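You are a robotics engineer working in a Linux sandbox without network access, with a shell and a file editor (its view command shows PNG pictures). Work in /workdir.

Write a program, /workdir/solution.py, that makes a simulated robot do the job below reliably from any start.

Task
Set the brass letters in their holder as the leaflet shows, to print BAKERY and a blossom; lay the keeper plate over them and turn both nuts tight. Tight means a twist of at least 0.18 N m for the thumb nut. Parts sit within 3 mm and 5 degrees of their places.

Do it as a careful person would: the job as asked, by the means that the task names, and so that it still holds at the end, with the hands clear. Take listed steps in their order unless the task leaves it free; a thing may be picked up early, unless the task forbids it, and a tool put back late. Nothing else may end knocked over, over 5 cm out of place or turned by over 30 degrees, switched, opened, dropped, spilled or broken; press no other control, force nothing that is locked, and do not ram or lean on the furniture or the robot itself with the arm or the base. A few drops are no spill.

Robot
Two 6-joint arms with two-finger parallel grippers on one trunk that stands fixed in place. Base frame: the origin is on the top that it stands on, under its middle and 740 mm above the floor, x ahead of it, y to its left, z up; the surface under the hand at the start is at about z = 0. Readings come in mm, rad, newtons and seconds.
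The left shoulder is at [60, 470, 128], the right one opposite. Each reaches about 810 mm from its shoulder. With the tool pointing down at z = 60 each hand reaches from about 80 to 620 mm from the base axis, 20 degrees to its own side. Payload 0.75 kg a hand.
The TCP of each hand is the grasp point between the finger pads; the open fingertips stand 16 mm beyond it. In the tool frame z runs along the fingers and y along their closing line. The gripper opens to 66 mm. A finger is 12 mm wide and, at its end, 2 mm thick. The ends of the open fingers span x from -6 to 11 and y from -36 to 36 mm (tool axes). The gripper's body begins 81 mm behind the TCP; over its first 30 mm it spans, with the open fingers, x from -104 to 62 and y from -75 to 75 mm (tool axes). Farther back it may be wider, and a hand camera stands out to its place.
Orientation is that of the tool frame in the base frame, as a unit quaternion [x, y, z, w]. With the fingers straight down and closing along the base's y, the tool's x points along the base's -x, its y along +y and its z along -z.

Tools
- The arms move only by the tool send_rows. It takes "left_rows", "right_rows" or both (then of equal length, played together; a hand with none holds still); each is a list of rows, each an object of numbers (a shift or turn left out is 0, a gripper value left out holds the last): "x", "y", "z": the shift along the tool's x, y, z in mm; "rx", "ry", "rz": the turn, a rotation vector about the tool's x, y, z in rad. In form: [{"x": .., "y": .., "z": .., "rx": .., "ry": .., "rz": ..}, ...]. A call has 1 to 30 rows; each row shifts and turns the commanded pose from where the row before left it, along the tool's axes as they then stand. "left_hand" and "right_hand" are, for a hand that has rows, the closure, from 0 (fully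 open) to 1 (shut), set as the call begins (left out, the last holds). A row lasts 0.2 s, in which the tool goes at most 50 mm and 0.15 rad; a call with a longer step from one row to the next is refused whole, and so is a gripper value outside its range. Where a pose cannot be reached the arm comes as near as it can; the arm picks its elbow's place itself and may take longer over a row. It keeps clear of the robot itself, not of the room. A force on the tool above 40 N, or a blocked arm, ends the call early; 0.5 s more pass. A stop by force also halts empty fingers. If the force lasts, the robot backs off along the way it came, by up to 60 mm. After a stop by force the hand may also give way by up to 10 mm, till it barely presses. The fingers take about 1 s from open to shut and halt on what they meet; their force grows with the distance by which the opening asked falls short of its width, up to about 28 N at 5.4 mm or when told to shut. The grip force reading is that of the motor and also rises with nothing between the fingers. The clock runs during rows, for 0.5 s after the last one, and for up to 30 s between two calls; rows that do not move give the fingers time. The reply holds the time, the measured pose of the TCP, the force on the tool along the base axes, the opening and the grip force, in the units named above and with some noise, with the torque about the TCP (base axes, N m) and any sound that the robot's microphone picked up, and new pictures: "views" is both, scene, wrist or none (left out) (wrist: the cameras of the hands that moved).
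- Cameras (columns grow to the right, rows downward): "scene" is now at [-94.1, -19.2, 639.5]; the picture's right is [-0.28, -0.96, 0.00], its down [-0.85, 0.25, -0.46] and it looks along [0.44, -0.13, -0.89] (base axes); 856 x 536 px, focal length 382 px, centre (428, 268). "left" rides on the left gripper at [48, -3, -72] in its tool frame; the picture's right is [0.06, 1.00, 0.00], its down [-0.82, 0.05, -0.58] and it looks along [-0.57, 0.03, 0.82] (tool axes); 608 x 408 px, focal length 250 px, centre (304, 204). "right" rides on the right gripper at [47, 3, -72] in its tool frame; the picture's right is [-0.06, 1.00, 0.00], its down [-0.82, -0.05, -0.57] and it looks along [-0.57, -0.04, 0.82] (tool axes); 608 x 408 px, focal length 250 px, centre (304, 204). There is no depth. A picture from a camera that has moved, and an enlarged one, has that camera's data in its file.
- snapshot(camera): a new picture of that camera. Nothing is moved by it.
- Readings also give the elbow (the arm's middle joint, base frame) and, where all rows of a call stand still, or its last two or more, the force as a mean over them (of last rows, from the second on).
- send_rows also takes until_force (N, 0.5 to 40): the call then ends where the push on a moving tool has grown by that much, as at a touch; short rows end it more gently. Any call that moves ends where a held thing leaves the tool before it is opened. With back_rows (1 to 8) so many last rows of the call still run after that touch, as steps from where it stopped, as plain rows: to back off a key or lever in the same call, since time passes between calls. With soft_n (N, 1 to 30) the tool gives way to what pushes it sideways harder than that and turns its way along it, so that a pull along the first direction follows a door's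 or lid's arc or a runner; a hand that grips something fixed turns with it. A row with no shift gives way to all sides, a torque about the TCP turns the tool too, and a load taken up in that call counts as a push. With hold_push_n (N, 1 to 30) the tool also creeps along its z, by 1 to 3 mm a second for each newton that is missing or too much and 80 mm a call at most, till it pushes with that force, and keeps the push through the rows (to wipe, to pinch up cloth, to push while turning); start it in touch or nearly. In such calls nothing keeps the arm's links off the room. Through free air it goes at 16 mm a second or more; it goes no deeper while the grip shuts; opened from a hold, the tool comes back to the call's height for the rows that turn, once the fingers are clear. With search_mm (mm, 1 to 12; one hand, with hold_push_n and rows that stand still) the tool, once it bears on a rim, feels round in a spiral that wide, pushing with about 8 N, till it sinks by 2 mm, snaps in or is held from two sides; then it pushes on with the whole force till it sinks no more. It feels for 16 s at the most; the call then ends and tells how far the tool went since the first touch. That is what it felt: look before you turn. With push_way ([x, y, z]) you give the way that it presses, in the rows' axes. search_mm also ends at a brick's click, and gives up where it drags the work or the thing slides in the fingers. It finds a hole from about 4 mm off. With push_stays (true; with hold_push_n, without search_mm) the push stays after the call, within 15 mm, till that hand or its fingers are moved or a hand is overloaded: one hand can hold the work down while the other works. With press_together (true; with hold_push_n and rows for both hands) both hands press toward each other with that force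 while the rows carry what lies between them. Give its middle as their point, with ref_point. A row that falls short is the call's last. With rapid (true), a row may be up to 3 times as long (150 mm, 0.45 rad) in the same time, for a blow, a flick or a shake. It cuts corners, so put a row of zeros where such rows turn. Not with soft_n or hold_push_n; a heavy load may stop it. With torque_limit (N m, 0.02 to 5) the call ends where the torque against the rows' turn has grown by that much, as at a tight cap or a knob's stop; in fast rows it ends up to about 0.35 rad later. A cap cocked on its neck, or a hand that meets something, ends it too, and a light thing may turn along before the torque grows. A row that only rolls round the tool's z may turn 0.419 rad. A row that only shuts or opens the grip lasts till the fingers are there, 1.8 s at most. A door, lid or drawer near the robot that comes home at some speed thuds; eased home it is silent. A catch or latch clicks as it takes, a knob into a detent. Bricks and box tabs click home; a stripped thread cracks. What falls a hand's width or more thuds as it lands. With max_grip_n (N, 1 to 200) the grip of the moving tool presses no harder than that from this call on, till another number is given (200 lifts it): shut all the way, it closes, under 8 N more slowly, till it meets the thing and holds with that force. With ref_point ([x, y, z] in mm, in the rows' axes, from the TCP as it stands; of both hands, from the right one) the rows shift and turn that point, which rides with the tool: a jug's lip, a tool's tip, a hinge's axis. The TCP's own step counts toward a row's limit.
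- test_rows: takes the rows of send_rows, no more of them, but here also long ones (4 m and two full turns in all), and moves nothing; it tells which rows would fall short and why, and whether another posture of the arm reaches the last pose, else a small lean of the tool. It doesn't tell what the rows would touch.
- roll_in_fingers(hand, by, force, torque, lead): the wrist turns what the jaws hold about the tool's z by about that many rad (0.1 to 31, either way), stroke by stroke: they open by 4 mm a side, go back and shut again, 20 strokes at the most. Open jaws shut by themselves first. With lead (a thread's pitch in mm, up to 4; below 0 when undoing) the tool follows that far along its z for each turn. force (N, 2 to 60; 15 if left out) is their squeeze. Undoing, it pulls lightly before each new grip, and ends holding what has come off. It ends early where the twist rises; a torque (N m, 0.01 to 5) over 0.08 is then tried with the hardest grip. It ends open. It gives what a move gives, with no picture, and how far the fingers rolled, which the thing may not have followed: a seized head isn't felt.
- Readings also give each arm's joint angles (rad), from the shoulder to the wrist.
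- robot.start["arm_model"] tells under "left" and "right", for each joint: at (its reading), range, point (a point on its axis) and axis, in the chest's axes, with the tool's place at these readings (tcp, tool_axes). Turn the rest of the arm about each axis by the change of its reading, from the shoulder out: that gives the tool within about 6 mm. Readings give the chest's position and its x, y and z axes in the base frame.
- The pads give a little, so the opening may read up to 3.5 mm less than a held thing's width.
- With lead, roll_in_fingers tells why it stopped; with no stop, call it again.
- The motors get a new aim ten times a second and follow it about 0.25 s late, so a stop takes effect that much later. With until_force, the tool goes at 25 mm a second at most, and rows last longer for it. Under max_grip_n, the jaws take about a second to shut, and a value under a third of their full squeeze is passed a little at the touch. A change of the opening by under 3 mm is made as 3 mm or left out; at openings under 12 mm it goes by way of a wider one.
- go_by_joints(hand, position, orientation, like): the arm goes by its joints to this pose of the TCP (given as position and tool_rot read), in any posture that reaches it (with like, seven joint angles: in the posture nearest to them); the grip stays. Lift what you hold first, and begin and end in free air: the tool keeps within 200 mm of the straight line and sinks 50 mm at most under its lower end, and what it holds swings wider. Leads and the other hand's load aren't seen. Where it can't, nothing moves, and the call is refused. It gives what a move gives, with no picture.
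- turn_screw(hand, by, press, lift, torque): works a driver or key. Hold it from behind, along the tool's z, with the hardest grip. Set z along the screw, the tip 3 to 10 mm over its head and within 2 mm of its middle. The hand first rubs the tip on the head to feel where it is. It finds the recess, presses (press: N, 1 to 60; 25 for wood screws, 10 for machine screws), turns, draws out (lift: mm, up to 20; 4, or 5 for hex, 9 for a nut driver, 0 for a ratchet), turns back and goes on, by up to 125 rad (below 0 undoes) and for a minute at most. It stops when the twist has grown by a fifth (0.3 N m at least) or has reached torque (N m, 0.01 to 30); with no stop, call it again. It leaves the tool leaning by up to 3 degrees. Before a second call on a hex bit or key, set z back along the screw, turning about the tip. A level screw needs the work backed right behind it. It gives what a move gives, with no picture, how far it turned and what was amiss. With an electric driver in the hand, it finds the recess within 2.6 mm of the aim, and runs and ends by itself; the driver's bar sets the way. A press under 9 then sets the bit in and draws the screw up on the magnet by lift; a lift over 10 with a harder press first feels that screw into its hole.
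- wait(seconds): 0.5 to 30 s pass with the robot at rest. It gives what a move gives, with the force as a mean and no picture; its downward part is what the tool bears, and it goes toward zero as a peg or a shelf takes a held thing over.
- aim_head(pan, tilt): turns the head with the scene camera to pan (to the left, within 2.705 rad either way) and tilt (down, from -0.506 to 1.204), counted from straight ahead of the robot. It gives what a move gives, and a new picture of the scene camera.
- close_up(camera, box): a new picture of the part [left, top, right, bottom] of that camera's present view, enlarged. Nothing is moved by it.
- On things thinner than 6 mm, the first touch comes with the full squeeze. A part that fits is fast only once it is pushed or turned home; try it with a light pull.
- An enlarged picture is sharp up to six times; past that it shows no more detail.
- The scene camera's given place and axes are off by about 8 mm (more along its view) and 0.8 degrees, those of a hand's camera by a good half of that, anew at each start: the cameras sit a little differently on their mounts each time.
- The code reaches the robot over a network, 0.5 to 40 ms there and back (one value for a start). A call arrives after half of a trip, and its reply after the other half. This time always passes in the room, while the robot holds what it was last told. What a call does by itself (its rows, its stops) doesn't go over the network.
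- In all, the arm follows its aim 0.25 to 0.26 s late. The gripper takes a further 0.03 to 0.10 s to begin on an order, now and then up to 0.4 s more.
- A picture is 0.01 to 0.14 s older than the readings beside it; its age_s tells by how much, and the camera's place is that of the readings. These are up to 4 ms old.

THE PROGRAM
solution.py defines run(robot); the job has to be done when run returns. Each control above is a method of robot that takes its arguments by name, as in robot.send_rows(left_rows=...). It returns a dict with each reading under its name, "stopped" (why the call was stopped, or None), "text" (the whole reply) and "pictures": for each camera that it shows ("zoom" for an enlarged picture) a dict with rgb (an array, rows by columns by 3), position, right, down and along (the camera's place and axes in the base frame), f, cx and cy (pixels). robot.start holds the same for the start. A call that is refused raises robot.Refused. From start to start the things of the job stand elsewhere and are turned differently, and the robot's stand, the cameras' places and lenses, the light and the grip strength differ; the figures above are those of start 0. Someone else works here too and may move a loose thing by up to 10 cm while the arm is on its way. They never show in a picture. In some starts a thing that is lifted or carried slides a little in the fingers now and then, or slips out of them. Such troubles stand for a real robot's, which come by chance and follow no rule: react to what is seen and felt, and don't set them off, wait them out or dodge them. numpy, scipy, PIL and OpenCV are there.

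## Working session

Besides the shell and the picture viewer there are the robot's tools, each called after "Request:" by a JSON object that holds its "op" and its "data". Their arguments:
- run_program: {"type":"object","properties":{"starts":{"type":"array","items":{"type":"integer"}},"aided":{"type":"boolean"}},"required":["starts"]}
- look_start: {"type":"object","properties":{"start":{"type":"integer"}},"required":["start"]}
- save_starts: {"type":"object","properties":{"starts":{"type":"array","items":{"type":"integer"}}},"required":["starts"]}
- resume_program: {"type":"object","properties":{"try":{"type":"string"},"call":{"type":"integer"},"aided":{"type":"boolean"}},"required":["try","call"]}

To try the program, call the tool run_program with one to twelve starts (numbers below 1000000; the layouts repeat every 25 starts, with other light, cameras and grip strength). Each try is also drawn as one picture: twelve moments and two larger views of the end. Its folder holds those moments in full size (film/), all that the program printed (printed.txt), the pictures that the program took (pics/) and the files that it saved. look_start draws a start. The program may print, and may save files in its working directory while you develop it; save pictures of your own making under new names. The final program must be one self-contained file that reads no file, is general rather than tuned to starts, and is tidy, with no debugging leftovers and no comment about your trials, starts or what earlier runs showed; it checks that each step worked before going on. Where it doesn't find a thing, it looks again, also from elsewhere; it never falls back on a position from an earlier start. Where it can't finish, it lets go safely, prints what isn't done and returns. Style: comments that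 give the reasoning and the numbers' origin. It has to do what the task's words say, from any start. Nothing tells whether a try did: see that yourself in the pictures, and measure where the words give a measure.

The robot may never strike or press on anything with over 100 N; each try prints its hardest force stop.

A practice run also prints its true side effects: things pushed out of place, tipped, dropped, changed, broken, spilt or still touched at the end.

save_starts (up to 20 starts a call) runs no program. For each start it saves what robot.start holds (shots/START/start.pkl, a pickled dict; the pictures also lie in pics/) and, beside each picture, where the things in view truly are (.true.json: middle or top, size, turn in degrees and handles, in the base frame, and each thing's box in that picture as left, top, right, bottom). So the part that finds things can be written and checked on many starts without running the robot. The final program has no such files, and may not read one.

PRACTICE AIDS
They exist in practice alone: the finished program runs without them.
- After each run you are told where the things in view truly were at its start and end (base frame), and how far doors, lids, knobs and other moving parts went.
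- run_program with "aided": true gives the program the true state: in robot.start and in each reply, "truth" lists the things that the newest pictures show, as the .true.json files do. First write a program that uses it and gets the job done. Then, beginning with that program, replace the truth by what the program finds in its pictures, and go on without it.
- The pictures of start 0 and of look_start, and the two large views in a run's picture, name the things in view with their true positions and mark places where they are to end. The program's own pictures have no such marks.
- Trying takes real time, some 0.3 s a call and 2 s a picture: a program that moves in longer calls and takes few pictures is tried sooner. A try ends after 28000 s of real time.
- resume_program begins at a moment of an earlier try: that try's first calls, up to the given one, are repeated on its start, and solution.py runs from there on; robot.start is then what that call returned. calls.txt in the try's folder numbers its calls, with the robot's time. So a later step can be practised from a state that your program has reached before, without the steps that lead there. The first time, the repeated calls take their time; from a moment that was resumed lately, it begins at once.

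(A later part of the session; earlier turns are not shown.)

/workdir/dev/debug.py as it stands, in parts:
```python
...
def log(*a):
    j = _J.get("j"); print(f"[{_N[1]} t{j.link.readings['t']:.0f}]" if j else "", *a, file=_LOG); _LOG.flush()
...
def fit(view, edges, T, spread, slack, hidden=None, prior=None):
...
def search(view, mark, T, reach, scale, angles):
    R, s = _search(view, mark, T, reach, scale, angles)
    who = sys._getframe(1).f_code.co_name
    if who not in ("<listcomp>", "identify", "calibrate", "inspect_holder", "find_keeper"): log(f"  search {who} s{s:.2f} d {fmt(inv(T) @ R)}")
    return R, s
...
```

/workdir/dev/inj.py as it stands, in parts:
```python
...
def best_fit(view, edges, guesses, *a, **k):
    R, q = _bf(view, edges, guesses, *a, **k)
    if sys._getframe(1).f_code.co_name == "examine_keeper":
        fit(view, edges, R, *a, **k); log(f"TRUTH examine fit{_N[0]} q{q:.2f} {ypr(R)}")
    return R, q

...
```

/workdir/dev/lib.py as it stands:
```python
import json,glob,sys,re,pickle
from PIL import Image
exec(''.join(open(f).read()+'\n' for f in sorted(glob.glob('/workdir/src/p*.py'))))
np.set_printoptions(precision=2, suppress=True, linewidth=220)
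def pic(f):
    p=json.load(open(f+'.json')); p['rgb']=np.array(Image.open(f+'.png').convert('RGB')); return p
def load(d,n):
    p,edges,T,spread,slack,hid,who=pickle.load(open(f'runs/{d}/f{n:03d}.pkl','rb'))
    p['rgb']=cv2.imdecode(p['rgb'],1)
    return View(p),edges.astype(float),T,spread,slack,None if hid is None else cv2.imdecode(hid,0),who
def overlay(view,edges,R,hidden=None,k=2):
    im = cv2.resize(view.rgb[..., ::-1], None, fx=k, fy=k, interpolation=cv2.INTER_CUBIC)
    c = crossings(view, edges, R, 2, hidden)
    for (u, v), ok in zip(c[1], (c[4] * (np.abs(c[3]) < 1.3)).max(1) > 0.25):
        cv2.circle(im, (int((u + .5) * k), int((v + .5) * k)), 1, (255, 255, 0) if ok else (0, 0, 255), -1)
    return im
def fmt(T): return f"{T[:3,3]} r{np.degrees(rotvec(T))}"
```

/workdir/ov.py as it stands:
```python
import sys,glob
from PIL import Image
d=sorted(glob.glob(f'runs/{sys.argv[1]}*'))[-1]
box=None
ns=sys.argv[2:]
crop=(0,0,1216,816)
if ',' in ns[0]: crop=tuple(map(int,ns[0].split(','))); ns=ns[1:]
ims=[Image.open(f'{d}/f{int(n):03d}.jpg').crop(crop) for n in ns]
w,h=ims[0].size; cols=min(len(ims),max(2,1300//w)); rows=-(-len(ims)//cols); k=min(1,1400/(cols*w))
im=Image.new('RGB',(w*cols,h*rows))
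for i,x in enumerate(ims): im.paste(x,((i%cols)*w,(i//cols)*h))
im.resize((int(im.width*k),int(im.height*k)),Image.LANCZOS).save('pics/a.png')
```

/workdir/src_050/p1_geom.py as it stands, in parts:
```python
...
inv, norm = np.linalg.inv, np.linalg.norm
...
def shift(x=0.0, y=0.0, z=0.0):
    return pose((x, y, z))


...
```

Request:
{"op": "run_program", "data": {"starts": [100,101,102,103,104,105,106,107,108,109,110,111]}}

```text
start 100: the program ran to its end; ended at 1227 s after 691 calls; force stops 0; side effects: none; picture: runs/052_start100/film.png
truly, at the start (base frame, mm): letter b block middle [324.0, 171.0, 12.0], turned 20.0 degrees; letter a block middle [-9.0, -131.0, 12.0], turned 118.0 degrees; letter k block middle [179.0, 214.0, 12.0], turned -90.0 degrees; letter e block middle [277.0, 20.0, 12.0], turned -103.0 degrees; letter r block middle [223.0, -477.0, 12.0], turned 126.0 degrees; letter y block middle [154.0, 119.0, 12.0], turned -99.0 degrees; blossom block middle [201.0, -341.0, 12.0], turned -2.0 degrees; keeper plate middle [255.0, -193.0, 17.0], turned -91.0 degrees; thumb nut middle [101.0, 333.0, 5.0], turned 2.0 degrees; thumb nut middle [288.0, -357.0, 5.0], turned 45.0 degrees; leaflet middle [478.0, -164.0, 133.0], turned -102.0 degrees; keeper rest middle [255.0, -193.0, 7.0], turned -91.0 degrees; type holder middle [160.0, -110.0, 20.0], turned -90.0 degrees; letter p block middle [70.0, 80.0, 12.0], turned -86.0 degrees; letter f block middle [80.0, -380.0, 12.0], turned -85.0 degrees; gold foil reel middle [560.0, -440.0, 50.0], turned 90.0 degrees
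truly, at the end (base frame, mm): letter b block middle [159.0, -171.0, 26.0], turned -90.0 degrees; letter a block middle [159.0, -152.0, 26.0], turned -90.0 degrees; letter k block middle [159.0, -131.0, 26.0], turned -90.0 degrees; letter e block middle [159.0, -112.0, 26.0], turned -90.0 degrees; letter r block middle [159.0, -93.0, 26.0], turned -90.0 degrees; letter y block middle [159.0, -74.0, 26.0], turned -90.0 degrees; blossom block middle [159.0, -52.0, 26.0], turned -90.0 degrees; keeper plate middle [159.0, -111.0, 24.0], turned -90.0 degrees; thumb nut middle [159.0, -8.0, 32.0], turned -150.0 degrees; thumb nut middle [159.0, -213.0, 32.0], turned -16.0 degrees; cake slice blank right side middle [218.0, 642.0, 1.0], turned to -0.0 degrees (shut 90.0, open 0.0); letter f block middle [80.0, -380.0, 12.0], turned -85.0 degrees; cake slice blank right ear middle [109.0, 610.0, 1.0], turned to -0.0 degrees (shut 107.0, open 0.0); cake slice blank middle [208.0, 700.0, 1.0], turned -90.0 degrees; silver foil reel middle [540.0, -520.0, 30.0], turned 90.0 degrees; gold foil reel middle [560.0, -440.0, 50.0], turned 90.0 degrees
truly, parts that move: cake slice blank right side turns from 90 (shut) to 0 (open) degrees: -0 at the start, -0 to -0 on the way, -0 at the end; cake slice blank right ear turns from 107 (shut) to 0 (open) degrees: -0 at the start, -0 to -0 on the way, -0 at the end
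Trying again: the B is not where it was.
Done.

start 101: the program ran to its end; ended at 1427 s after 779 calls; force stops 0; side effects: none; picture: runs/052_start101/film.png
truly, at the start (base frame, mm): letter b block middle [1.0, 225.0, 12.0], turned 58.0 degrees; letter a block middle [2.0, -267.0, 12.0], turned -73.0 degrees; letter k block middle [346.0, -64.0, 12.0], turned 157.0 degrees; letter e block middle [350.0, 97.0, 12.0], turned 94.0 degrees; letter r block middle [164.0, -327.0, 12.0], turned -45.0 degrees; letter y block middle [123.0, 190.0, 12.0], turned 86.0 degrees; blossom block middle [275.0, -308.0, 12.0], turned 35.0 degrees; keeper plate middle [274.0, -88.0, 17.0], turned -81.0 degrees; thumb nut middle [151.0, 353.0, 5.0], turned -163.0 degrees; thumb nut middle [71.0, -137.0, 5.0], turned -128.0 degrees; keeper rest middle [274.0, -88.0, 7.0], turned -81.0 degrees; leaflet middle [508.0, -93.0, 133.0], turned -93.0 degrees; type holder middle [160.0, -110.0, 20.0], turned -90.0 degrees; letter p block middle [70.0, 80.0, 12.0], turned -86.0 degrees; letter f block middle [80.0, -380.0, 12.0], turned -85.0 degrees; gold foil reel middle [560.0, -440.0, 50.0], turned 90.0 degrees
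truly, at the end (base frame, mm): letter b block middle [159.0, -171.0, 26.0], turned -90.0 degrees; letter a block middle [159.0, -152.0, 26.0], turned -90.0 degrees; letter k block middle [159.0, -131.0, 26.0], turned -90.0 degrees; letter e block middle [159.0, -112.0, 26.0], turned -90.0 degrees; letter r block middle [159.0, -93.0, 26.0], turned -90.0 degrees; letter y block middle [159.0, -73.0, 26.0], turned -90.0 degrees; blossom block middle [159.0, -54.0, 26.0], turned 90.0 degrees; keeper plate middle [160.0, -111.0, 24.0], turned -90.0 degrees; thumb nut middle [159.0, -8.0, 32.0], turned 69.0 degrees; thumb nut middle [159.0, -213.0, 32.0], turned -147.0 degrees; cake slice blank right side middle [217.0, 643.0, 1.0], turned to -0.0 degrees (shut 90.0, open 0.0); letter f block middle [80.0, -380.0, 12.0], turned -85.0 degrees; cake slice blank right ear middle [109.0, 610.0, 1.0], turned to -0.0 degrees (shut 107.0, open 0.0); cake slice blank middle [207.0, 700.0, 1.0], turned -90.0 degrees; silver foil reel middle [540.0, -520.0, 30.0], turned 90.0 degrees; gold foil reel middle [560.0, -440.0, 50.0], turned 90.0 degrees
truly, parts that move: cake slice blank right side turns from 90 (shut) to 0 (open) degrees: -0 at the start, -0 to -0 on the way, -0 at the end; cake slice blank right ear turns from 107 (shut) to 0 (open) degrees: -0 at the start, -0 to -0 on the way, -0 at the end
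Trying again: the A sits badly in the fingers.
Trying again: the right arm stopped in row 1 (right hand): the held thing left the tool.
Done.

start 102: the program ran to its end; ended at 1405 s after 765 calls; force stops 0; side effects: none; picture: runs/052_start102/film.png
truly, at the start (base frame, mm): letter b block middle [241.0, 126.0, 12.0], turned -2.0 degrees; letter a block middle [179.0, -396.0, 12.0], turned -142.0 degrees; letter k block middle [120.0, 334.0, 12.0], turned 33.0 degrees; letter e block middle [249.0, 241.0, 12.0], turned -108.0 degrees; letter r block middle [66.0, -225.0, 12.0], turned 12.0 degrees; letter y block middle [214.0, -103.0, 12.0], turned 172.0 degrees; blossom block middle [3.0, -160.0, 12.0], turned -106.0 degrees; keeper plate middle [274.0, -112.0, 17.0], turned -92.0 degrees; thumb nut middle [22.0, 83.0, 5.0], turned -46.0 degrees; thumb nut middle [112.0, -299.0, 5.0], turned -143.0 degrees; leaflet middle [441.0, -177.0, 133.0], turned -83.0 degrees; keeper rest middle [274.0, -112.0, 7.0], turned -92.0 degrees; type holder middle [160.0, -110.0, 20.0], turned -90.0 degrees; letter p block middle [70.0, 80.0, 12.0], turned -86.0 degrees; letter f block middle [80.0, -380.0, 12.0], turned -85.0 degrees; gold foil reel middle [560.0, -440.0, 50.0], turned 90.0 degrees
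truly, at the end (base frame, mm): letter b block middle [159.0, -171.0, 26.0], turned -90.0 degrees; letter a block middle [159.0, -152.0, 26.0], turned -90.0 degrees; letter k block middle [159.0, -131.0, 26.0], turned -90.0 degrees; letter e block middle [159.0, -112.0, 26.0], turned -90.0 degrees; letter r block middle [159.0, -93.0, 26.0], turned -90.0 degrees; letter y block middle [159.0, -73.0, 26.0], turned -90.0 degrees; blossom block middle [159.0, -53.0, 26.0], turned -90.0 degrees; keeper plate middle [159.0, -110.0, 24.0], turned -90.0 degrees; thumb nut middle [160.0, -8.0, 32.0], turned 88.0 degrees; thumb nut middle [159.0, -213.0, 32.0], turned -158.0 degrees; cake slice blank right side middle [217.0, 643.0, 1.0], turned to -0.0 degrees (shut 90.0, open 0.0); letter f block middle [80.0, -380.0, 12.0], turned -85.0 degrees; cake slice blank right ear middle [109.0, 610.0, 1.0], turned to -0.0 degrees (shut 107.0, open 0.0); cake slice blank middle [207.0, 700.0, 1.0], turned -90.0 degrees; silver foil reel middle [540.0, -520.0, 30.0], turned 90.0 degrees; gold foil reel middle [560.0, -440.0, 50.0], turned 90.0 degrees
truly, parts that move: cake slice blank right side turns from 90 (shut) to 0 (open) degrees: -0 at the start, -0 to -0 on the way, -0 at the end; cake slice blank right ear turns from 107 (shut) to 0 (open) degrees: -0 at the start, -0 to -0 on the way, -0 at the end
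Done.

start 103: the program ran to its end; ended at 1319 s after 777 calls; force stops 0; side effects: none; picture: runs/052_start103/film.png
truly, at the start (base frame, mm): letter b block middle [119.0, 116.0, 12.0], turned 108.0 degrees; letter a block middle [3.0, -226.0, 12.0], turned 71.0 degrees; letter k block middle [22.0, 157.0, 12.0], turned 43.0 degrees; letter e block middle [-11.0, 82.0, 12.0], turned -155.0 degrees; letter r block middle [327.0, -312.0, 12.0], turned -68.0 degrees; letter y block middle [172.0, 279.0, 12.0], turned -60.0 degrees; blossom block middle [29.0, -117.0, 12.0], turned -109.0 degrees; keeper plate middle [278.0, -21.0, 17.0], turned -74.0 degrees; thumb nut middle [241.0, 178.0, 5.0], turned -80.0 degrees; thumb nut middle [245.0, -207.0, 5.0], turned -68.0 degrees; leaflet middle [490.0, -179.0, 133.0], turned -84.0 degrees; keeper rest middle [278.0, -21.0, 7.0], turned -74.0 degrees; type holder middle [160.0, -110.0, 20.0], turned -90.0 degrees; letter p block middle [70.0, 80.0, 12.0], turned -86.0 degrees; letter f block middle [80.0, -380.0, 12.0], turned -85.0 degrees; gold foil reel middle [560.0, -440.0, 50.0], turned 90.0 degrees
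truly, at the end (base frame, mm): letter b block middle [159.0, -171.0, 26.0], turned -90.0 degrees; letter a block middle [159.0, -152.0, 26.0], turned -90.0 degrees; letter k block middle [159.0, -131.0, 26.0], turned -90.0 degrees; letter e block middle [159.0, -112.0, 26.0], turned -90.0 degrees; letter r block middle [159.0, -93.0, 26.0], turned -90.0 degrees; letter y block middle [159.0, -73.0, 26.0], turned -90.0 degrees; blossom block middle [159.0, -54.0, 26.0], turned 90.0 degrees; keeper plate middle [159.0, -112.0, 24.0], turned -90.0 degrees; thumb nut middle [159.0, -8.0, 32.0], turned -2.0 degrees; thumb nut middle [159.0, -213.0, 32.0], turned -92.0 degrees; cake slice blank right side middle [217.0, 643.0, 1.0], turned to -0.0 degrees (shut 90.0, open 0.0); letter f block middle [80.0, -380.0, 12.0], turned -85.0 degrees; cake slice blank right ear middle [109.0, 610.0, 1.0], turned to -0.0 degrees (shut 107.0, open 0.0); cake slice blank middle [207.0, 700.0, 1.0], turned -90.0 degrees; silver foil reel middle [540.0, -520.0, 30.0], turned 90.0 degrees; gold foil reel middle [560.0, -440.0, 50.0], turned 90.0 degrees
truly, parts that move: cake slice blank right side turns from 90 (shut) to 0 (open) degrees: -0 at the start, -0 to -0 on the way, -0 at the end; cake slice blank right ear turns from 107 (shut) to 0 (open) degrees: -0 at the start, -0 to -0 on the way, -0 at the end
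Done.

start 104: the program ran to its end; ended at 1240 s after 709 calls; force stops 0; side effects: none; picture: runs/052_start104/film.png
truly, at the start (base frame, mm): letter b block middle [64.0, 183.0, 12.0], turned 141.0 degrees; letter a block middle [285.0, -376.0, 12.0], turned -165.0 degrees; letter k block middle [6.0, 84.0, 12.0], turned 52.0 degrees; letter e block middle [-66.0, 266.0, 12.0], turned 14.0 degrees; letter r block middle [208.0, -307.0, 12.0], turned 176.0 degrees; letter y block middle [232.0, 182.0, 12.0], turned 156.0 degrees; blossom block middle [46.0, -255.0, 12.0], turned -167.0 degrees; keeper plate middle [225.0, -60.0, 17.0], turned -90.0 degrees; thumb nut middle [187.0, 93.0, 5.0], turned -57.0 degrees; thumb nut middle [285.0, -47.0, 5.0], turned -77.0 degrees; leaflet middle [459.0, 750.0, 133.0], turned -90.0 degrees; gold foil reel middle [510.0, -390.0, 50.0], turned 90.0 degrees; leaflet middle [440.0, -62.0, 133.0], turned -96.0 degrees; silver foil reel middle [490.0, -470.0, 30.0], turned 90.0 degrees; keeper rest middle [225.0, -60.0, 7.0], turned -90.0 degrees; letter f block middle [30.0, -330.0, 12.0], turned -85.0 degrees
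truly, at the end (base frame, mm): letter b block middle [109.0, -120.0, 26.0], turned -90.0 degrees; letter a block middle [109.0, -101.0, 26.0], turned -90.0 degrees; letter k block middle [109.0, -80.0, 26.0], turned -90.0 degrees; letter e block middle [109.0, -61.0, 26.0], turned -90.0 degrees; letter r block middle [109.0, -42.0, 26.0], turned -90.0 degrees; letter y block middle [109.0, -22.0, 26.0], turned -90.0 degrees; blossom block middle [109.0, -2.0, 26.0], turned -90.0 degrees; keeper plate middle [109.0, -61.0, 24.0], turned -90.0 degrees; thumb nut middle [109.0, 42.0, 32.0], turned 75.0 degrees; thumb nut middle [109.0, -163.0, 32.0], turned -96.0 degrees; silver foil reel middle [490.0, -470.0, 30.0], turned 90.0 degrees; gold foil reel middle [510.0, -390.0, 50.0], turned 90.0 degrees; cake slice blank right side middle [168.0, 692.0, 1.0], turned to -0.0 degrees (shut 90.0, open 0.0); letter f block middle [30.0, -330.0, 12.0], turned -85.0 degrees; cake slice blank right ear middle [59.0, 660.0, 1.0], turned to -0.0 degrees (shut 107.0, open 0.0); brown slice lid middle [257.0, -759.0, 16.0], turned -170.0 degrees
truly, parts that move: cake slice blank right side turns from 90 (shut) to 0 (open) degrees: -0 at the start, -0 to -0 on the way, -0 at the end; cake slice blank right ear turns from 107 (shut) to 0 (open) degrees: -0 at the start, -0 to -0 on the way, -0 at the end
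Done.

start 105: the program ran to its end; ended at 1459 s after 869 calls; force stops 0; side effects: none; picture: runs/052_start105/film.png
truly, at the start (base frame, mm): letter b block middle [75.0, 175.0, 12.0], turned -163.0 degrees; letter a block middle [0.0, -235.0, 12.0], turned 19.0 degrees; letter k block middle [107.0, 62.0, 12.0], turned 84.0 degrees; letter e block middle [-27.0, 105.0, 12.0], turned -88.0 degrees; letter r block middle [193.0, -278.0, 12.0], turned 33.0 degrees; letter y block middle [172.0, 98.0, 12.0], turned 98.0 degrees; blossom block middle [188.0, -493.0, 12.0], turned -161.0 degrees; keeper plate middle [214.0, -118.0, 17.0], turned -86.0 degrees; thumb nut middle [96.0, 124.0, 5.0], turned 81.0 degrees; thumb nut middle [147.0, -338.0, 5.0], turned -3.0 degrees; leaflet middle [414.0, -66.0, 133.0], turned -80.0 degrees; keeper rest middle [214.0, -118.0, 7.0], turned -86.0 degrees; type holder middle [110.0, -110.0, 20.0], turned -90.0 degrees; letter p block middle [20.0, 80.0, 12.0], turned -86.0 degrees; gold foil reel middle [510.0, -440.0, 50.0], turned 90.0 degrees; silver foil reel middle [490.0, -520.0, 30.0], turned 90.0 degrees
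truly, at the end (base frame, mm): letter b block middle [109.0, -171.0, 26.0], turned -90.0 degrees; letter a block middle [109.0, -152.0, 26.0], turned -90.0 degrees; letter k block middle [109.0, -131.0, 26.0], turned -90.0 degrees; letter e block middle [109.0, -112.0, 26.0], turned -90.0 degrees; letter r block middle [109.0, -93.0, 26.0], turned -90.0 degrees; letter y block middle [109.0, -73.0, 26.0], turned -90.0 degrees; blossom block middle [109.0, -53.0, 26.0], turned -90.0 degrees; keeper plate middle [109.0, -110.0, 24.0], turned -90.0 degrees; thumb nut middle [109.0, -8.0, 32.0], turned 132.0 degrees; thumb nut middle [109.0, -213.0, 32.0], turned -24.0 degrees; cake slice blank right side middle [167.0, 643.0, 1.0], turned to -0.0 degrees (shut 90.0, open 0.0); silver foil reel middle [490.0, -520.0, 30.0], turned 90.0 degrees; gold foil reel middle [510.0, -440.0, 50.0], turned 90.0 degrees; leaflet middle [458.0, 700.0, 133.0], turned -90.0 degrees; letter f block middle [30.0, -380.0, 12.0], turned -85.0 degrees; cake slice blank right ear middle [59.0, 610.0, 1.0], turned to -0.0 degrees (shut 107.0, open 0.0)
truly, parts that move: cake slice blank right side turns from 90 (shut) to 0 (open) degrees: -0 at the start, -0 to -0 on the way, -0 at the end; cake slice blank right ear turns from 107 (shut) to 0 (open) degrees: -0 at the start, -0 to -0 on the way, -0 at the end
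Trying again: the right arm stopped in row 4 (right hand): the held thing left the tool.
Trying again: the K is not where it was.
Done.

start 106: the program ran to its end; ended at 1631 s after 895 calls; force stops 0; side effects: none; picture: runs/052_start106/film.png
truly, at the start (base frame, mm): letter b block middle [21.0, 147.0, 12.0], turned 145.0 degrees; letter a block middle [59.0, -72.0, 12.0], turned -52.0 degrees; letter k block middle [213.0, 218.0, 12.0], turned 68.0 degrees; letter e block middle [124.0, 173.0, 12.0], turned 76.0 degrees; letter r block middle [26.0, -319.0, 12.0], turned 119.0 degrees; letter y block middle [212.0, 141.0, 12.0], turned -152.0 degrees; blossom block middle [37.0, -198.0, 12.0], turned 68.0 degrees; keeper plate middle [312.0, -34.0, 17.0], turned -87.0 degrees; thumb nut middle [47.0, 247.0, 5.0], turned 72.0 degrees; thumb nut middle [275.0, -208.0, 5.0], turned -80.0 degrees; keeper rest middle [312.0, -34.0, 7.0], turned -87.0 degrees; type holder middle [160.0, -60.0, 20.0], turned -90.0 degrees; leaflet middle [500.0, -20.0, 133.0], turned -84.0 degrees; letter p block middle [70.0, 130.0, 12.0], turned -86.0 degrees; letter f block middle [80.0, -330.0, 12.0], turned -85.0 degrees
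truly, at the end (base frame, mm): letter b block middle [159.0, -121.0, 26.0], turned -90.0 degrees; letter a block middle [159.0, -102.0, 26.0], turned -90.0 degrees; letter k block middle [159.0, -81.0, 26.0], turned -90.0 degrees; letter e block middle [159.0, -62.0, 26.0], turned -90.0 degrees; letter r block middle [159.0, -43.0, 26.0], turned -90.0 degrees; letter y block middle [159.0, -23.0, 26.0], turned -90.0 degrees; blossom block middle [159.0, -4.0, 26.0], turned 90.0 degrees; keeper plate middle [159.0, -61.0, 24.0], turned -90.0 degrees; thumb nut middle [159.0, 42.0, 32.0], turned 174.0 degrees; thumb nut middle [159.0, -163.0, 32.0], turned -99.0 degrees; letter f block middle [80.0, -330.0, 12.0], turned -85.0 degrees; cake slice blank right side middle [217.0, 693.0, 1.0], turned to -0.0 degrees (shut 90.0, open 0.0); cake slice blank right ear middle [109.0, 660.0, 1.0], turned to -0.0 degrees (shut 107.0, open 0.0); silver foil reel middle [540.0, -470.0, 30.0], turned 90.0 degrees; gold foil reel middle [560.0, -390.0, 50.0], turned 90.0 degrees; brown slice lid middle [307.0, -759.0, 16.0], turned -170.0 degrees
truly, parts that move: cake slice blank right side turns from 90 (shut) to 0 (open) degrees: -0 at the start, -0 to -0 on the way, -0 at the end; cake slice blank right ear turns from 107 (shut) to 0 (open) degrees: -0 at the start, -0 to -0 on the way, -0 at the end
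Trying again: the right arm stopped in row 4 (right hand): the held thing left the tool.
Done.

start 107: the program ran to its end; ended at 1483 s after 857 calls; force stops 0; side effects: none; picture: runs/052_start107/film.png
truly, at the start (base frame, mm): letter b block middle [284.0, 133.0, 12.0], turned 86.0 degrees; letter a block middle [358.0, -19.0, 12.0], turned 96.0 degrees; letter k block middle [177.0, 197.0, 12.0], turned 127.0 degrees; letter e block middle [11.0, 351.0, 12.0], turned -39.0 degrees; letter r block middle [163.0, -370.0, 12.0], turned 108.0 degrees; letter y block middle [83.0, 275.0, 12.0], turned 125.0 degrees; blossom block middle [298.0, -262.0, 12.0], turned -82.0 degrees; keeper plate middle [275.0, -95.0, 17.0], turned -85.0 degrees; thumb nut middle [58.0, 202.0, 5.0], turned -28.0 degrees; thumb nut middle [73.0, -54.0, 5.0], turned 20.0 degrees; leaflet middle [497.0, -58.0, 133.0], turned -93.0 degrees; keeper rest middle [275.0, -95.0, 7.0], turned -85.0 degrees; type holder middle [160.0, -60.0, 20.0], turned -90.0 degrees; gold foil reel middle [560.0, -390.0, 50.0], turned 90.0 degrees; letter p block middle [70.0, 130.0, 12.0], turned -86.0 degrees; silver foil reel middle [540.0, -470.0, 30.0], turned 90.0 degrees
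truly, at the end (base frame, mm): letter b block middle [159.0, -121.0, 26.0], turned -90.0 degrees; letter a block middle [159.0, -102.0, 26.0], turned -90.0 degrees; letter k block middle [159.0, -81.0, 26.0], turned -90.0 degrees; letter e block middle [159.0, -62.0, 26.0], turned -90.0 degrees; letter r block middle [159.0, -43.0, 26.0], turned -90.0 degrees; letter y block middle [159.0, -24.0, 26.0], turned -90.0 degrees; blossom block middle [159.0, -4.0, 26.0], turned -90.0 degrees; keeper plate middle [159.0, -61.0, 24.0], turned -90.0 degrees; thumb nut middle [159.0, 42.0, 32.0], turned 29.0 degrees; thumb nut middle [159.0, -163.0, 32.0], turned 175.0 degrees; letter f block middle [80.0, -330.0, 12.0], turned -85.0 degrees; cake slice blank right side middle [218.0, 692.0, 1.0], turned to -0.0 degrees (shut 90.0, open 0.0); cake slice blank right ear middle [109.0, 660.0, 1.0], turned to -0.0 degrees (shut 107.0, open 0.0); silver foil reel middle [540.0, -470.0, 30.0], turned 90.0 degrees; gold foil reel middle [560.0, -390.0, 50.0], turned 90.0 degrees; brown slice lid middle [307.0, -759.0, 16.0], turned -170.0 degrees
truly, parts that move: cake slice blank right side turns from 90 (shut) to 0 (open) degrees: -0 at the start, -0 to -0 on the way, -0 at the end; cake slice blank right ear turns from 107 (shut) to 0 (open) degrees: -0 at the start, -0 to -0 on the way, -0 at the end
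Trying again: the A is not where it was.
Done.

start 108: the program ran to its end; ended at 1322 s after 784 calls; force stops 0; side effects: none; picture: runs/052_start108/film.png
truly, at the start (base frame, mm): letter b block middle [6.0, 199.0, 12.0], turned -26.0 degrees; letter a block middle [-27.0, -233.0, 12.0], turned 0.0 degrees; letter k block middle [251.0, 41.0, 12.0], turned 180.0 degrees; letter e block middle [227.0, 244.0, 12.0], turned -10.0 degrees; letter r block middle [170.0, -297.0, 12.0], turned 51.0 degrees; letter y block middle [242.0, 169.0, 12.0], turned 131.0 degrees; blossom block middle [78.0, -256.0, 12.0], turned 145.0 degrees; keeper plate middle [227.0, -110.0, 17.0], turned -75.0 degrees; thumb nut middle [136.0, 148.0, 5.0], turned 50.0 degrees; thumb nut middle [234.0, -320.0, 5.0], turned 157.0 degrees; leaflet middle [437.0, -57.0, 133.0], turned -83.0 degrees; keeper rest middle [227.0, -110.0, 7.0], turned -75.0 degrees; type holder middle [110.0, -60.0, 20.0], turned -90.0 degrees; gold foil reel middle [510.0, -390.0, 50.0], turned 90.0 degrees; silver foil reel middle [490.0, -470.0, 30.0], turned 90.0 degrees; letter p block middle [20.0, 130.0, 12.0], turned -86.0 degrees
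truly, at the end (base frame, mm): letter b block middle [109.0, -121.0, 26.0], turned -90.0 degrees; letter a block middle [109.0, -102.0, 26.0], turned -90.0 degrees; letter k block middle [109.0, -81.0, 26.0], turned -90.0 degrees; letter e block middle [109.0, -62.0, 26.0], turned -90.0 degrees; letter r block middle [109.0, -43.0, 26.0], turned -90.0 degrees; letter y block middle [109.0, -24.0, 26.0], turned -90.0 degrees; blossom block middle [109.0, -4.0, 26.0], turned 90.0 degrees; keeper plate middle [109.0, -61.0, 24.0], turned -90.0 degrees; thumb nut middle [109.0, 42.0, 32.0], turned 140.0 degrees; thumb nut middle [109.0, -163.0, 32.0], turned 141.0 degrees; silver foil reel middle [490.0, -470.0, 30.0], turned 90.0 degrees; gold foil reel middle [510.0, -390.0, 50.0], turned 90.0 degrees; cake slice blank right side middle [168.0, 692.0, 1.0], turned to -0.0 degrees (shut 90.0, open 0.0); letter f block middle [30.0, -330.0, 12.0], turned -85.0 degrees; brown slice lid middle [257.0, -759.0, 16.0], turned -170.0 degrees; cake slice blank right ear middle [59.0, 660.0, 1.0], turned to -0.0 degrees (shut 107.0, open 0.0)
truly, parts that move: cake slice blank right side turns from 90 (shut) to 0 (open) degrees: -0 at the start, -0 to -0 on the way, -0 at the end; cake slice blank right ear turns from 107 (shut) to 0 (open) degrees: -0 at the start, -0 to -0 on the way, -0 at the end
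Trying again: the B is not where it was.
Trying again: the right arm stopped in row 1 (right hand): the held thing left the tool.
Done.

start 109: the program ran to its end; ended at 1291 s after 734 calls; force stops 0; side effects: none; picture: runs/052_start109/film.png
truly, at the start (base frame, mm): letter b block middle [132.0, 169.0, 12.0], turned 21.0 degrees; letter a block middle [347.0, -191.0, 12.0], turned 24.0 degrees; letter k block middle [247.0, 198.0, 12.0], turned 121.0 degrees; letter e block middle [190.0, 120.0, 12.0], turned -167.0 degrees; letter r block middle [118.0, -284.0, 12.0], turned 173.0 degrees; letter y block middle [35.0, 222.0, 12.0], turned -95.0 degrees; blossom block middle [142.0, -241.0, 12.0], turned 80.0 degrees; keeper plate middle [264.0, -96.0, 17.0], turned -85.0 degrees; thumb nut middle [289.0, 97.0, 5.0], turned -28.0 degrees; thumb nut middle [302.0, -424.0, 5.0], turned -38.0 degrees; leaflet middle [523.0, -24.0, 133.0], turned -91.0 degrees; keeper rest middle [264.0, -96.0, 7.0], turned -85.0 degrees; type holder middle [160.0, -60.0, 20.0], turned -90.0 degrees; letter p block middle [70.0, 130.0, 12.0], turned -86.0 degrees; letter f block middle [80.0, -330.0, 12.0], turned -85.0 degrees; gold foil reel middle [560.0, -390.0, 50.0], turned 90.0 degrees
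truly, at the end (base frame, mm): letter b block middle [159.0, -121.0, 26.0], turned -90.0 degrees; letter a block middle [159.0, -102.0, 26.0], turned -90.0 degrees; letter k block middle [159.0, -81.0, 26.0], turned -90.0 degrees; letter e block middle [159.0, -62.0, 26.0], turned -90.0 degrees; letter r block middle [159.0, -43.0, 26.0], turned -90.0 degrees; letter y block middle [159.0, -23.0, 26.0], turned -90.0 degrees; blossom block middle [159.0, -4.0, 26.0], turned 90.0 degrees; keeper plate middle [159.0, -60.0, 24.0], turned -90.0 degrees; thumb nut middle [159.0, 42.0, 32.0], turned 46.0 degrees; thumb nut middle [159.0, -163.0, 32.0], turned -67.0 degrees; letter f block middle [80.0, -330.0, 12.0], turned -85.0 degrees; cake slice blank right side middle [217.0, 693.0, 1.0], turned to -0.0 degrees (shut 90.0, open 0.0); cake slice blank right ear middle [109.0, 660.0, 1.0], turned to -0.0 degrees (shut 107.0, open 0.0); silver foil reel middle [540.0, -470.0, 30.0], turned 90.0 degrees; gold foil reel middle [560.0, -390.0, 50.0], turned 90.0 degrees; brown slice lid middle [307.0, -759.0, 16.0], turned -170.0 degrees
truly, parts that move: cake slice blank right side turns from 90 (shut) to 0 (open) degrees: -0 at the start, -0 to -0 on the way, -0 at the end; cake slice blank right ear turns from 107 (shut) to 0 (open) degrees: -0 at the start, -0 to -0 on the way, -0 at the end
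Done.

start 110: the program ran to its end; ended at 1443 s after 820 calls; force stops 0; side effects: none; picture: runs/052_start110/film.png
truly, at the start (base frame, mm): letter b block middle [202.0, 290.0, 12.0], turned 10.0 degrees; letter a block middle [36.0, -158.0, 12.0], turned 11.0 degrees; letter k block middle [83.0, 206.0, 12.0], turned -45.0 degrees; letter e block middle [99.0, 160.0, 12.0], turned -87.0 degrees; letter r block middle [193.0, -299.0, 12.0], turned 141.0 degrees; letter y block middle [265.0, 132.0, 12.0], turned -110.0 degrees; blossom block middle [258.0, -272.0, 12.0], turned -14.0 degrees; keeper plate middle [293.0, -114.0, 17.0], turned -89.0 degrees; thumb nut middle [79.0, -49.0, 5.0], turned 31.0 degrees; thumb nut middle [18.0, -301.0, 5.0], turned -155.0 degrees; leaflet middle [473.0, -109.0, 133.0], turned -96.0 degrees; keeper rest middle [293.0, -114.0, 7.0], turned -89.0 degrees; type holder middle [160.0, -110.0, 20.0], turned -90.0 degrees; letter p block middle [70.0, 80.0, 12.0], turned -86.0 degrees; letter f block middle [80.0, -380.0, 12.0], turned -85.0 degrees; gold foil reel middle [560.0, -440.0, 50.0], turned 90.0 degrees
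truly, at the end (base frame, mm): letter b block middle [159.0, -171.0, 26.0], turned -90.0 degrees; letter a block middle [159.0, -152.0, 26.0], turned -90.0 degrees; letter k block middle [159.0, -131.0, 26.0], turned -90.0 degrees; letter e block middle [159.0, -112.0, 26.0], turned -90.0 degrees; letter r block middle [159.0, -93.0, 26.0], turned -90.0 degrees; letter y block middle [159.0, -73.0, 26.0], turned -90.0 degrees; blossom block middle [159.0, -54.0, 26.0], turned -90.0 degrees; keeper plate middle [158.0, -111.0, 24.0], turned -90.0 degrees; thumb nut middle [159.0, -8.0, 32.0], turned 83.0 degrees; thumb nut middle [159.0, -213.0, 32.0], turned -175.0 degrees; cake slice blank right side middle [217.0, 643.0, 1.0], turned to -0.0 degrees (shut 90.0, open 0.0); letter f block middle [80.0, -380.0, 12.0], turned -85.0 degrees; cake slice blank right ear middle [109.0, 610.0, 1.0], turned to -0.0 degrees (shut 107.0, open 0.0); cake slice blank middle [207.0, 700.0, 1.0], turned -90.0 degrees; silver foil reel middle [540.0, -520.0, 30.0], turned 90.0 degrees; gold foil reel middle [560.0, -440.0, 50.0], turned 90.0 degrees
truly, parts that move: cake slice blank right side turns from 90 (shut) to 0 (open) degrees: -0 at the start, -0 to -0 on the way, -0 at the end; cake slice blank right ear turns from 107 (shut) to 0 (open) degrees: -0 at the start, -0 to -0 on the way, -0 at the end
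Trying again: the B doesn't go home.
Trying again: the right arm stopped in row 4 (right hand): the held thing left the tool.
Trying again: the right arm stopped in row 5 (right hand): the held thing left the tool.
Done.

start 111: the program ran to its end; ended at 1163 s after 658 calls; force stops 0; side effects: none; picture: runs/052_start111/film.png
truly, at the start (base frame, mm): letter b block middle [228.0, 61.0, 12.0], turned -2.0 degrees; letter a block middle [30.0, -234.0, 12.0], turned -177.0 degrees; letter k block middle [118.0, 243.0, 12.0], turned 165.0 degrees; letter e block middle [211.0, 227.0, 12.0], turned -110.0 degrees; letter r block middle [224.0, 3.0, 12.0], turned 158.0 degrees; letter y block middle [294.0, 104.0, 12.0], turned 152.0 degrees; blossom block middle [129.0, -332.0, 12.0], turned -90.0 degrees; keeper plate middle [288.0, -71.0, 17.0], turned -89.0 degrees; thumb nut middle [0.0, 186.0, 5.0], turned -18.0 degrees; thumb nut middle [334.0, -383.0, 5.0], turned -101.0 degrees; leaflet middle [447.0, -110.0, 133.0], turned -92.0 degrees; keeper rest middle [288.0, -71.0, 7.0], turned -89.0 degrees; type holder middle [160.0, -110.0, 20.0], turned -90.0 degrees; letter p block middle [70.0, 80.0, 12.0], turned -86.0 degrees; letter f block middle [80.0, -380.0, 12.0], turned -85.0 degrees; gold foil reel middle [560.0, -440.0, 50.0], turned 90.0 degrees
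truly, at the end (base frame, mm): letter b block middle [159.0, -171.0, 26.0], turned -90.0 degrees; letter a block middle [159.0, -152.0, 26.0], turned -90.0 degrees; letter k block middle [159.0, -131.0, 26.0], turned -90.0 degrees; letter e block middle [159.0, -112.0, 26.0], turned -90.0 degrees; letter r block middle [159.0, -93.0, 26.0], turned -90.0 degrees; letter y block middle [159.0, -73.0, 26.0], turned -90.0 degrees; blossom block middle [159.0, -54.0, 26.0], turned -90.0 degrees; keeper plate middle [159.0, -110.0, 24.0], turned -90.0 degrees; thumb nut middle [159.0, -8.0, 32.0], turned -33.0 degrees; thumb nut middle [159.0, -213.0, 32.0], turned 105.0 degrees; cake slice blank right side middle [218.0, 642.0, 1.0], turned to -0.0 degrees (shut 90.0, open 0.0); letter f block middle [80.0, -380.0, 12.0], turned -85.0 degrees; cake slice blank right ear middle [109.0, 610.0, 1.0], turned to -0.0 degrees (shut 107.0, open 0.0); cake slice blank middle [208.0, 700.0, 1.0], turned -90.0 degrees; silver foil reel middle [540.0, -520.0, 30.0], turned 90.0 degrees; gold foil reel middle [560.0, -440.0, 50.0], turned 90.0 degrees
truly, parts that move: cake slice blank right side turns from 90 (shut) to 0 (open) degrees: -0 at the start, -0 to -0 on the way, -0 at the end; cake slice blank right ear turns from 107 (shut) to 0 (open) degrees: -0 at the start, -0 to -0 on the way, -0 at the end
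Done.
```

```bash
cd /workdir; grep -h "TROUBLE\|seek" runs/052*/log.txt | cut -c1-110; echo; awk -F'[][ ]' '$2>=20 && $2<=100' runs/052_start110/log.txt | grep "level\|DOWN\|PICK\|TROUBLE\|grip \[" | tail -42 | grep -v "^.*level.*bias [^l]*$" | sed 's/level .* load/load/; s/  */ /g' | cut -c1-90
```

```text
[31 t63] TROUBLE the B is not where it was
[99 t173] TROUBLE the A sits badly in the fingers
[100 t174] TROUBLE the right arm stopped in row 1 (right hand): the held thing left the tool
[110 t183] NUT seek fallen A A tipped 1.57 [  37.8 -298.    -0. ] h22.3 tilt[-0. -0.]
[152 t255] TROUBLE the right arm stopped in row 4 (right hand): the held thing left the tool
[165 t275] TROUBLE the K is not where it was
[291 t477] TROUBLE the right arm stopped in row 4 (right hand): the held thing left the tool
[123 t214] TROUBLE the A is not where it was
[35 t67] TROUBLE the B is not where it was
[152 t253] TROUBLE the right arm stopped in row 1 (right hand): the held thing left the tool
[100 t164] TROUBLE the B doesn't go home
[299 t490] TROUBLE the right arm stopped in row 4 (right hand): the held thing left the tool
[309 t498] NUT seek fallen R R tipped 1.57 [ 155.4 -276.9   -0. ] h15.8 tilt[-0. -0.]
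[343 t552] NUT seek fallen R R tipped 1.57 [ 254.8 -373.1   -0. ] h-88.8 tilt[-0. -0.]
[632 t1078] TROUBLE the right arm stopped in row 5 (right hand): the held thing left the tool

[28 t32] PICK left B [202.3 290.8 -0. ] h10.5 tilt[ 0. -0.] hold [ 0. 4.3 26.5] r[ -0. 0. 
[38 t70] grip [ 4.4 -0.2 -26. ] r[-0.2 -0.3 90. ] w17.2
[56 t97] PICK right B [239.7 43.7 0. ] h-179.9 tilt[-0. -0.] hold [-4.3 0. 26.5] r[-0. 0. 
[66 t121] grip [ 5.2 0. -27.1] r[-0.5 -0.6 0. ] w20.3
[70 t126] grip [ 4.9 0.1 -27.3] r[-0.2 -0.4 -0. ] w20.3
[70 t126] load [98.1 0.3 25.1] r[1.4 0.7 0.6]
[72 t129] grip [ 4.9 0.1 -27.5] r[-0.2 -0.5 0.1] w20.3
[72 t129] load [55.6 0.1 22.8] r[ 0.1 0. -0.8]
[74 t131] grip [ 4.9 0.1 -27.5] r[-0.2 -0.5 0.1] w20.3
[74 t131] load [55.9 0.1 19.7] r[-0.2 -0.3 0.1]
[76 t133] grip [ 4.9 0.1 -27.5] r[-0.2 -0.5 0.2] w20.3
[76 t133] load [56. -1.1 19.5] r[-0. -0.3 -0.1]
[78 t135] grip [ 4.9 0.1 -27.5] r[-0.2 -0.5 0.1] w20.3
[78 t135] load [56.2 0.6 19. ] r[ 0.2 -0. 0.1]
[80 t138] grip [ 4.9 0.2 -27.1] r[-0.2 -0.5 0.1] w20.3
[80 t138] load [61.3 -0.3 0.1] r[ 0.3 0.9 -0.1]
[80 t138] DOWN [ 1.3 -0.3 7.4]
[83 t142] grip [ 5.3 -0.1 -27.1] r[-0.9 -1.6 0.2] w20.3
[83 t142] load [56.4 0.5 19.9] r[-0.8 -1. 0.2]
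[85 t144] grip [ 5.3 -0.1 -27.1] r[-0.8 -1.6 0.2] w20.3
[85 t144] load [56.9 0.6 19.7] r[0.1 0.4 0.1]
[87 t147] grip [ 5.2 0. -26.4] r[-0.8 -1.6 0. ] w20.7
[87 t147] load [60.6 -0.7 0.4] r[ 0.2 0.9 -0.2]
[87 t147] DOWN [ 0.6 -0.7 7.7]
[90 t150] grip [ 6.4 -0.2 -26.6] r[-1.2 -5.9 -0.2] w20.3
[90 t150] load [58. 0.5 19.1] r[-0.6 -4.3 -0.1]
[92 t153] grip [ 6.4 -0. -26.5] r[-1.2 -5.9 -0.2] w20.7
[92 t153] load [57.8 -1.8 -0. ] r[0.5 0.9 1.3]
[92 t153] DOWN [-2.2 -1.8 7.3]
[95 t157] grip [ 6.8 -0.5 -26.4] r[-2.4 -8. -0.2] w20.7
[95 t157] load [59.3 -0.1 18.5] r[-1.3 -1.9 -0.3]
[97 t159] grip [ 6.8 -0.5 -26.4] r[-2.3 -8. -0.3] w20.7
[97 t159] load [58.3 0.2 18.9] r[ 0.1 -0.1 -0.2]
[99 t162] grip [ 6.6 -0.4 -25.1] r[-2.3 -8. -0.3] w20.7
[99 t162] load [56.7 -1.1 0.1] r[0.4 0.9 1.4]
[99 t162] DOWN [-3.3 -1.1 7.4]
[100 t164] TROUBLE the B doesn't go home
```

```bash
cd /workdir && awk -F'[][ ]' '$2>=68 && $2<=135' runs/052_start110/log.txt | grep "fit[0-9]* sight_holder\|search\|DOWN\| move " | sed 's/  */ /g' | cut -c1-125 | awk 'NR<=16 || NR>=34' | head -36
```

```text
[70 t126] search sight_holder s0.58 d [0. 5. 0.] r[ 0. -0. -4.]
[70 t126] fit8 sight_holder q0.75 d [ 2. -5.6 3.4] r[-0.4 -0.2 3.4]
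[70 t126] fit9 sight_holder q0.79 d [ 0.1 -0. 0.2] r[-0.6 -0.2 -0. ]
[72 t129] fit11 sight_holder q0.55 d [ 2. -0.7 -2.8] r[-0. 0. 0.7]
[74 t131] fit13 sight_holder q0.50 d [ 1.5 -0.2 0.2] r[0. 0. 0.]
[76 t133] fit15 sight_holder q0.48 d [ 2.1 0.1 -0.2] r[ 0. 0. -0.]
[78 t135] fit17 sight_holder q0.46 d [-0. 0. 0.4] r[0. 0. 0.1]
[79 t138] move right [ 159. -174.4 41. ] err [-0.7 2.3 8.3] r[ 0.9 -0.3 0.1] F[-1.7 -1.9 18.2]
[80 t138] fit19 sight_holder q0.53 d [-2.1 -0.2 -0.7] r[0. 0. 0.2]
[80 t138] DOWN [ 1.3 -0.3 7.4]
[81 t140] move right [ 158.8 -165.4 78.8] err [-2.1 -7.3 -9.7] r[-1.5 0.5 -0.1] F[ 0.6 -1.1 -4.2]
[83 t142] fit21 sight_holder q0.47 d [0.4 0.2 0.4] r[ 0. 0. -0.2]
[85 t144] fit23 sight_holder q0.50 d [ 0.4 -0.2 0.2] r[ 0. -0. 0.1]
[86 t147] move right [ 158.6 -173.3 40.5] err [-0.8 3.9 8.4] r[ 1. -0.2 0.4] F[-1.2 -3.2 18.7]
[87 t147] fit25 sight_holder q0.56 d [-3. -0.4 -0.6] r[0. 0. 0.4]
[87 t147] DOWN [ 0.6 -0.7 7.7]
[109 t178] move right [ 69.5 -223.8 25.9] err [ 0.1 -0.6 1.1] r[-0.3 -0.3 0.4] F[ 0.9 -0.3 5.5]
[110 t178] move right [ 69.5 -223.8 22.9] err [-0.1 -0.2 3.9] r[-0.3 -0.3 0.5] F[ 0.8 -4.7 17.4]
[112 t182] move right [ 69.1 -223.8 72.1] err [-2. -8.3 -6.4] r[-1.7 -0. 0.5] F[ 1.1 0.1 -3. ]
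[114 t190] move right [ 270. -470. 220.] err [-6.6 -2.4 -5.9] r[0.2 0.8 0.9] F[-3.4 0.1 -2.7]
[122 t204] move right [ 70.3 -226.2 79. ] err [-1.3 -0.6 0.7] r[ 0. -0.2 0.2] F[-0.1 0.8 1.6]
[125 t207] search sight s0.92 d [-1.3 3.3 0. ] r[-0. 0. -0.]
[128 t210] move right [ 69.2 -222.6 26.6] err [-1.5 1.6 1.8] r[ 0.2 -0. 0.5] F[-0.8 1.6 2.5]
[131 t214] move right [ 67.9 -221.9 80.7] err [ 0.1 -7. -7.3] r[-1.4 -0. 0. ] F[-0.1 -0.4 -3.4]
[133 t219] move right [ 160.1 -204.4 91.6] err [-4.3 -5.2 -2.7] r[-0.8 0.4 0.9] F[-1.9 -4. -2.8]
```

```bash
cd /workdir && python3 ov.py 052_start110 0,0,1216,816 9 11 15 19
```

```text
(no output)
```

View /workdir/pics/a.png

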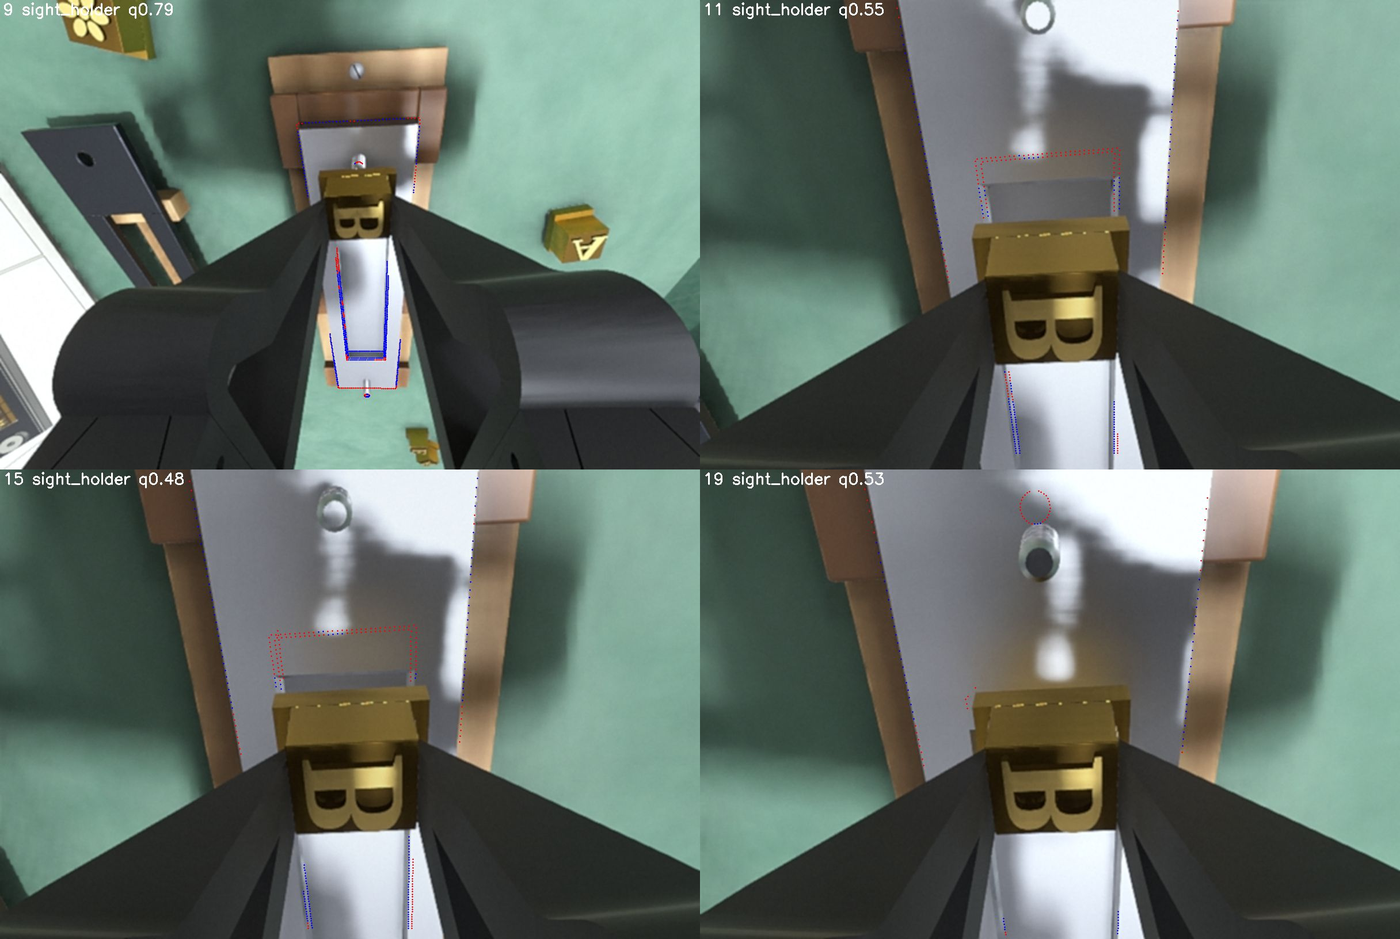

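```bash
cd /workdir && cat > dev/exe.py <<'E'
exec(open('dev/lib.py').read())
for d in sorted(glob.glob('runs/052*')+glob.glob('runs/039*')):
    d=d[5:]; out=[]; L=open(f'runs/{d}/log.txt').read().split('\n')
    for i,l in enumerate(L):
        if 'seated B' in l: break
        m=re.search(r'fit(\d+) sight_holder q([\d.]+)',l)
        if not m: continue
        v,e,T,spread,slack,hid,who=load(d,int(m[1]))
        if slack!=1.2: continue
        R0,q0=fit(v,e,T,spread,slack,hid)
        R,q=best_fit(v,e,[T@shift(x) for x in (0,-3,3,-6,6)],spread,slack,hid)
        dx=(inv(R0)@R)[:3,3]
        out.append(f"{q0*100:.0f}"+(f">{q*100:.0f}({dx[0]:.1f},{dx[1]:.1f},{dx[2]:.1f})" if norm(dx)>0.3 else "")+("d" if any('DOWN' in x for x in L[i:i+3]) else ""))
    print(d[9:],' '.join(out))
E
python3 dev/exe.py
```

```text
53 84 93d
56 79 95>97(-2.8,0.0,0.0)d
60 91 94 97d
65 77 60>75(0.8,-1.4,0.1)d
72 83 88 79>90(0.9,0.0,0.0)d
73 87 93 89>99(0.9,-0.1,0.1)d
74 82 76 81 87d
92 73 81d
100 87 85 79>95(0.8,-0.1,0.0)d
101 83 88 87 92>92(-6.6,-0.0,0.0)d
102 70 75 89d
103 90 89 79>84(0.9,0.0,-0.0)d
104 82 87 79>92(0.8,-0.0,-0.0)d
105 76 73>86(0.9,0.1,-0.0)d
106 74 97>100(-7.1,0.3,-0.0)d
107 73 82 94d
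108 80 75 78 97d
109 89 86>91(0.9,0.0,0.0)d
110 55>76(-5.7,1.0,0.0) 50>68(-7.3,0.0,-0.0) 48>69(-9.8,0.0,0.0) 46>53(-6.0,0.0,0.1) 53>67(-4.0,0.0,0.1)d 47>63(-8.3,-0.0,-0.0) 50>68(-8.1,0.0,0.1) 56>71(-5.0,0.0,-0.3)d 50>63(-6.0,0.0,0.0) 53>73(-6.1,-0.0,-0.1)d 50>59(-4.1,0.0,0.0) 53>70(-4.4,0.0,-0.1) 57>81(-3.9,-0.0,-0.0)d 68 72 76 82>93(0.8,-0.1,-0.0)d
111 88 82 82 83d
```

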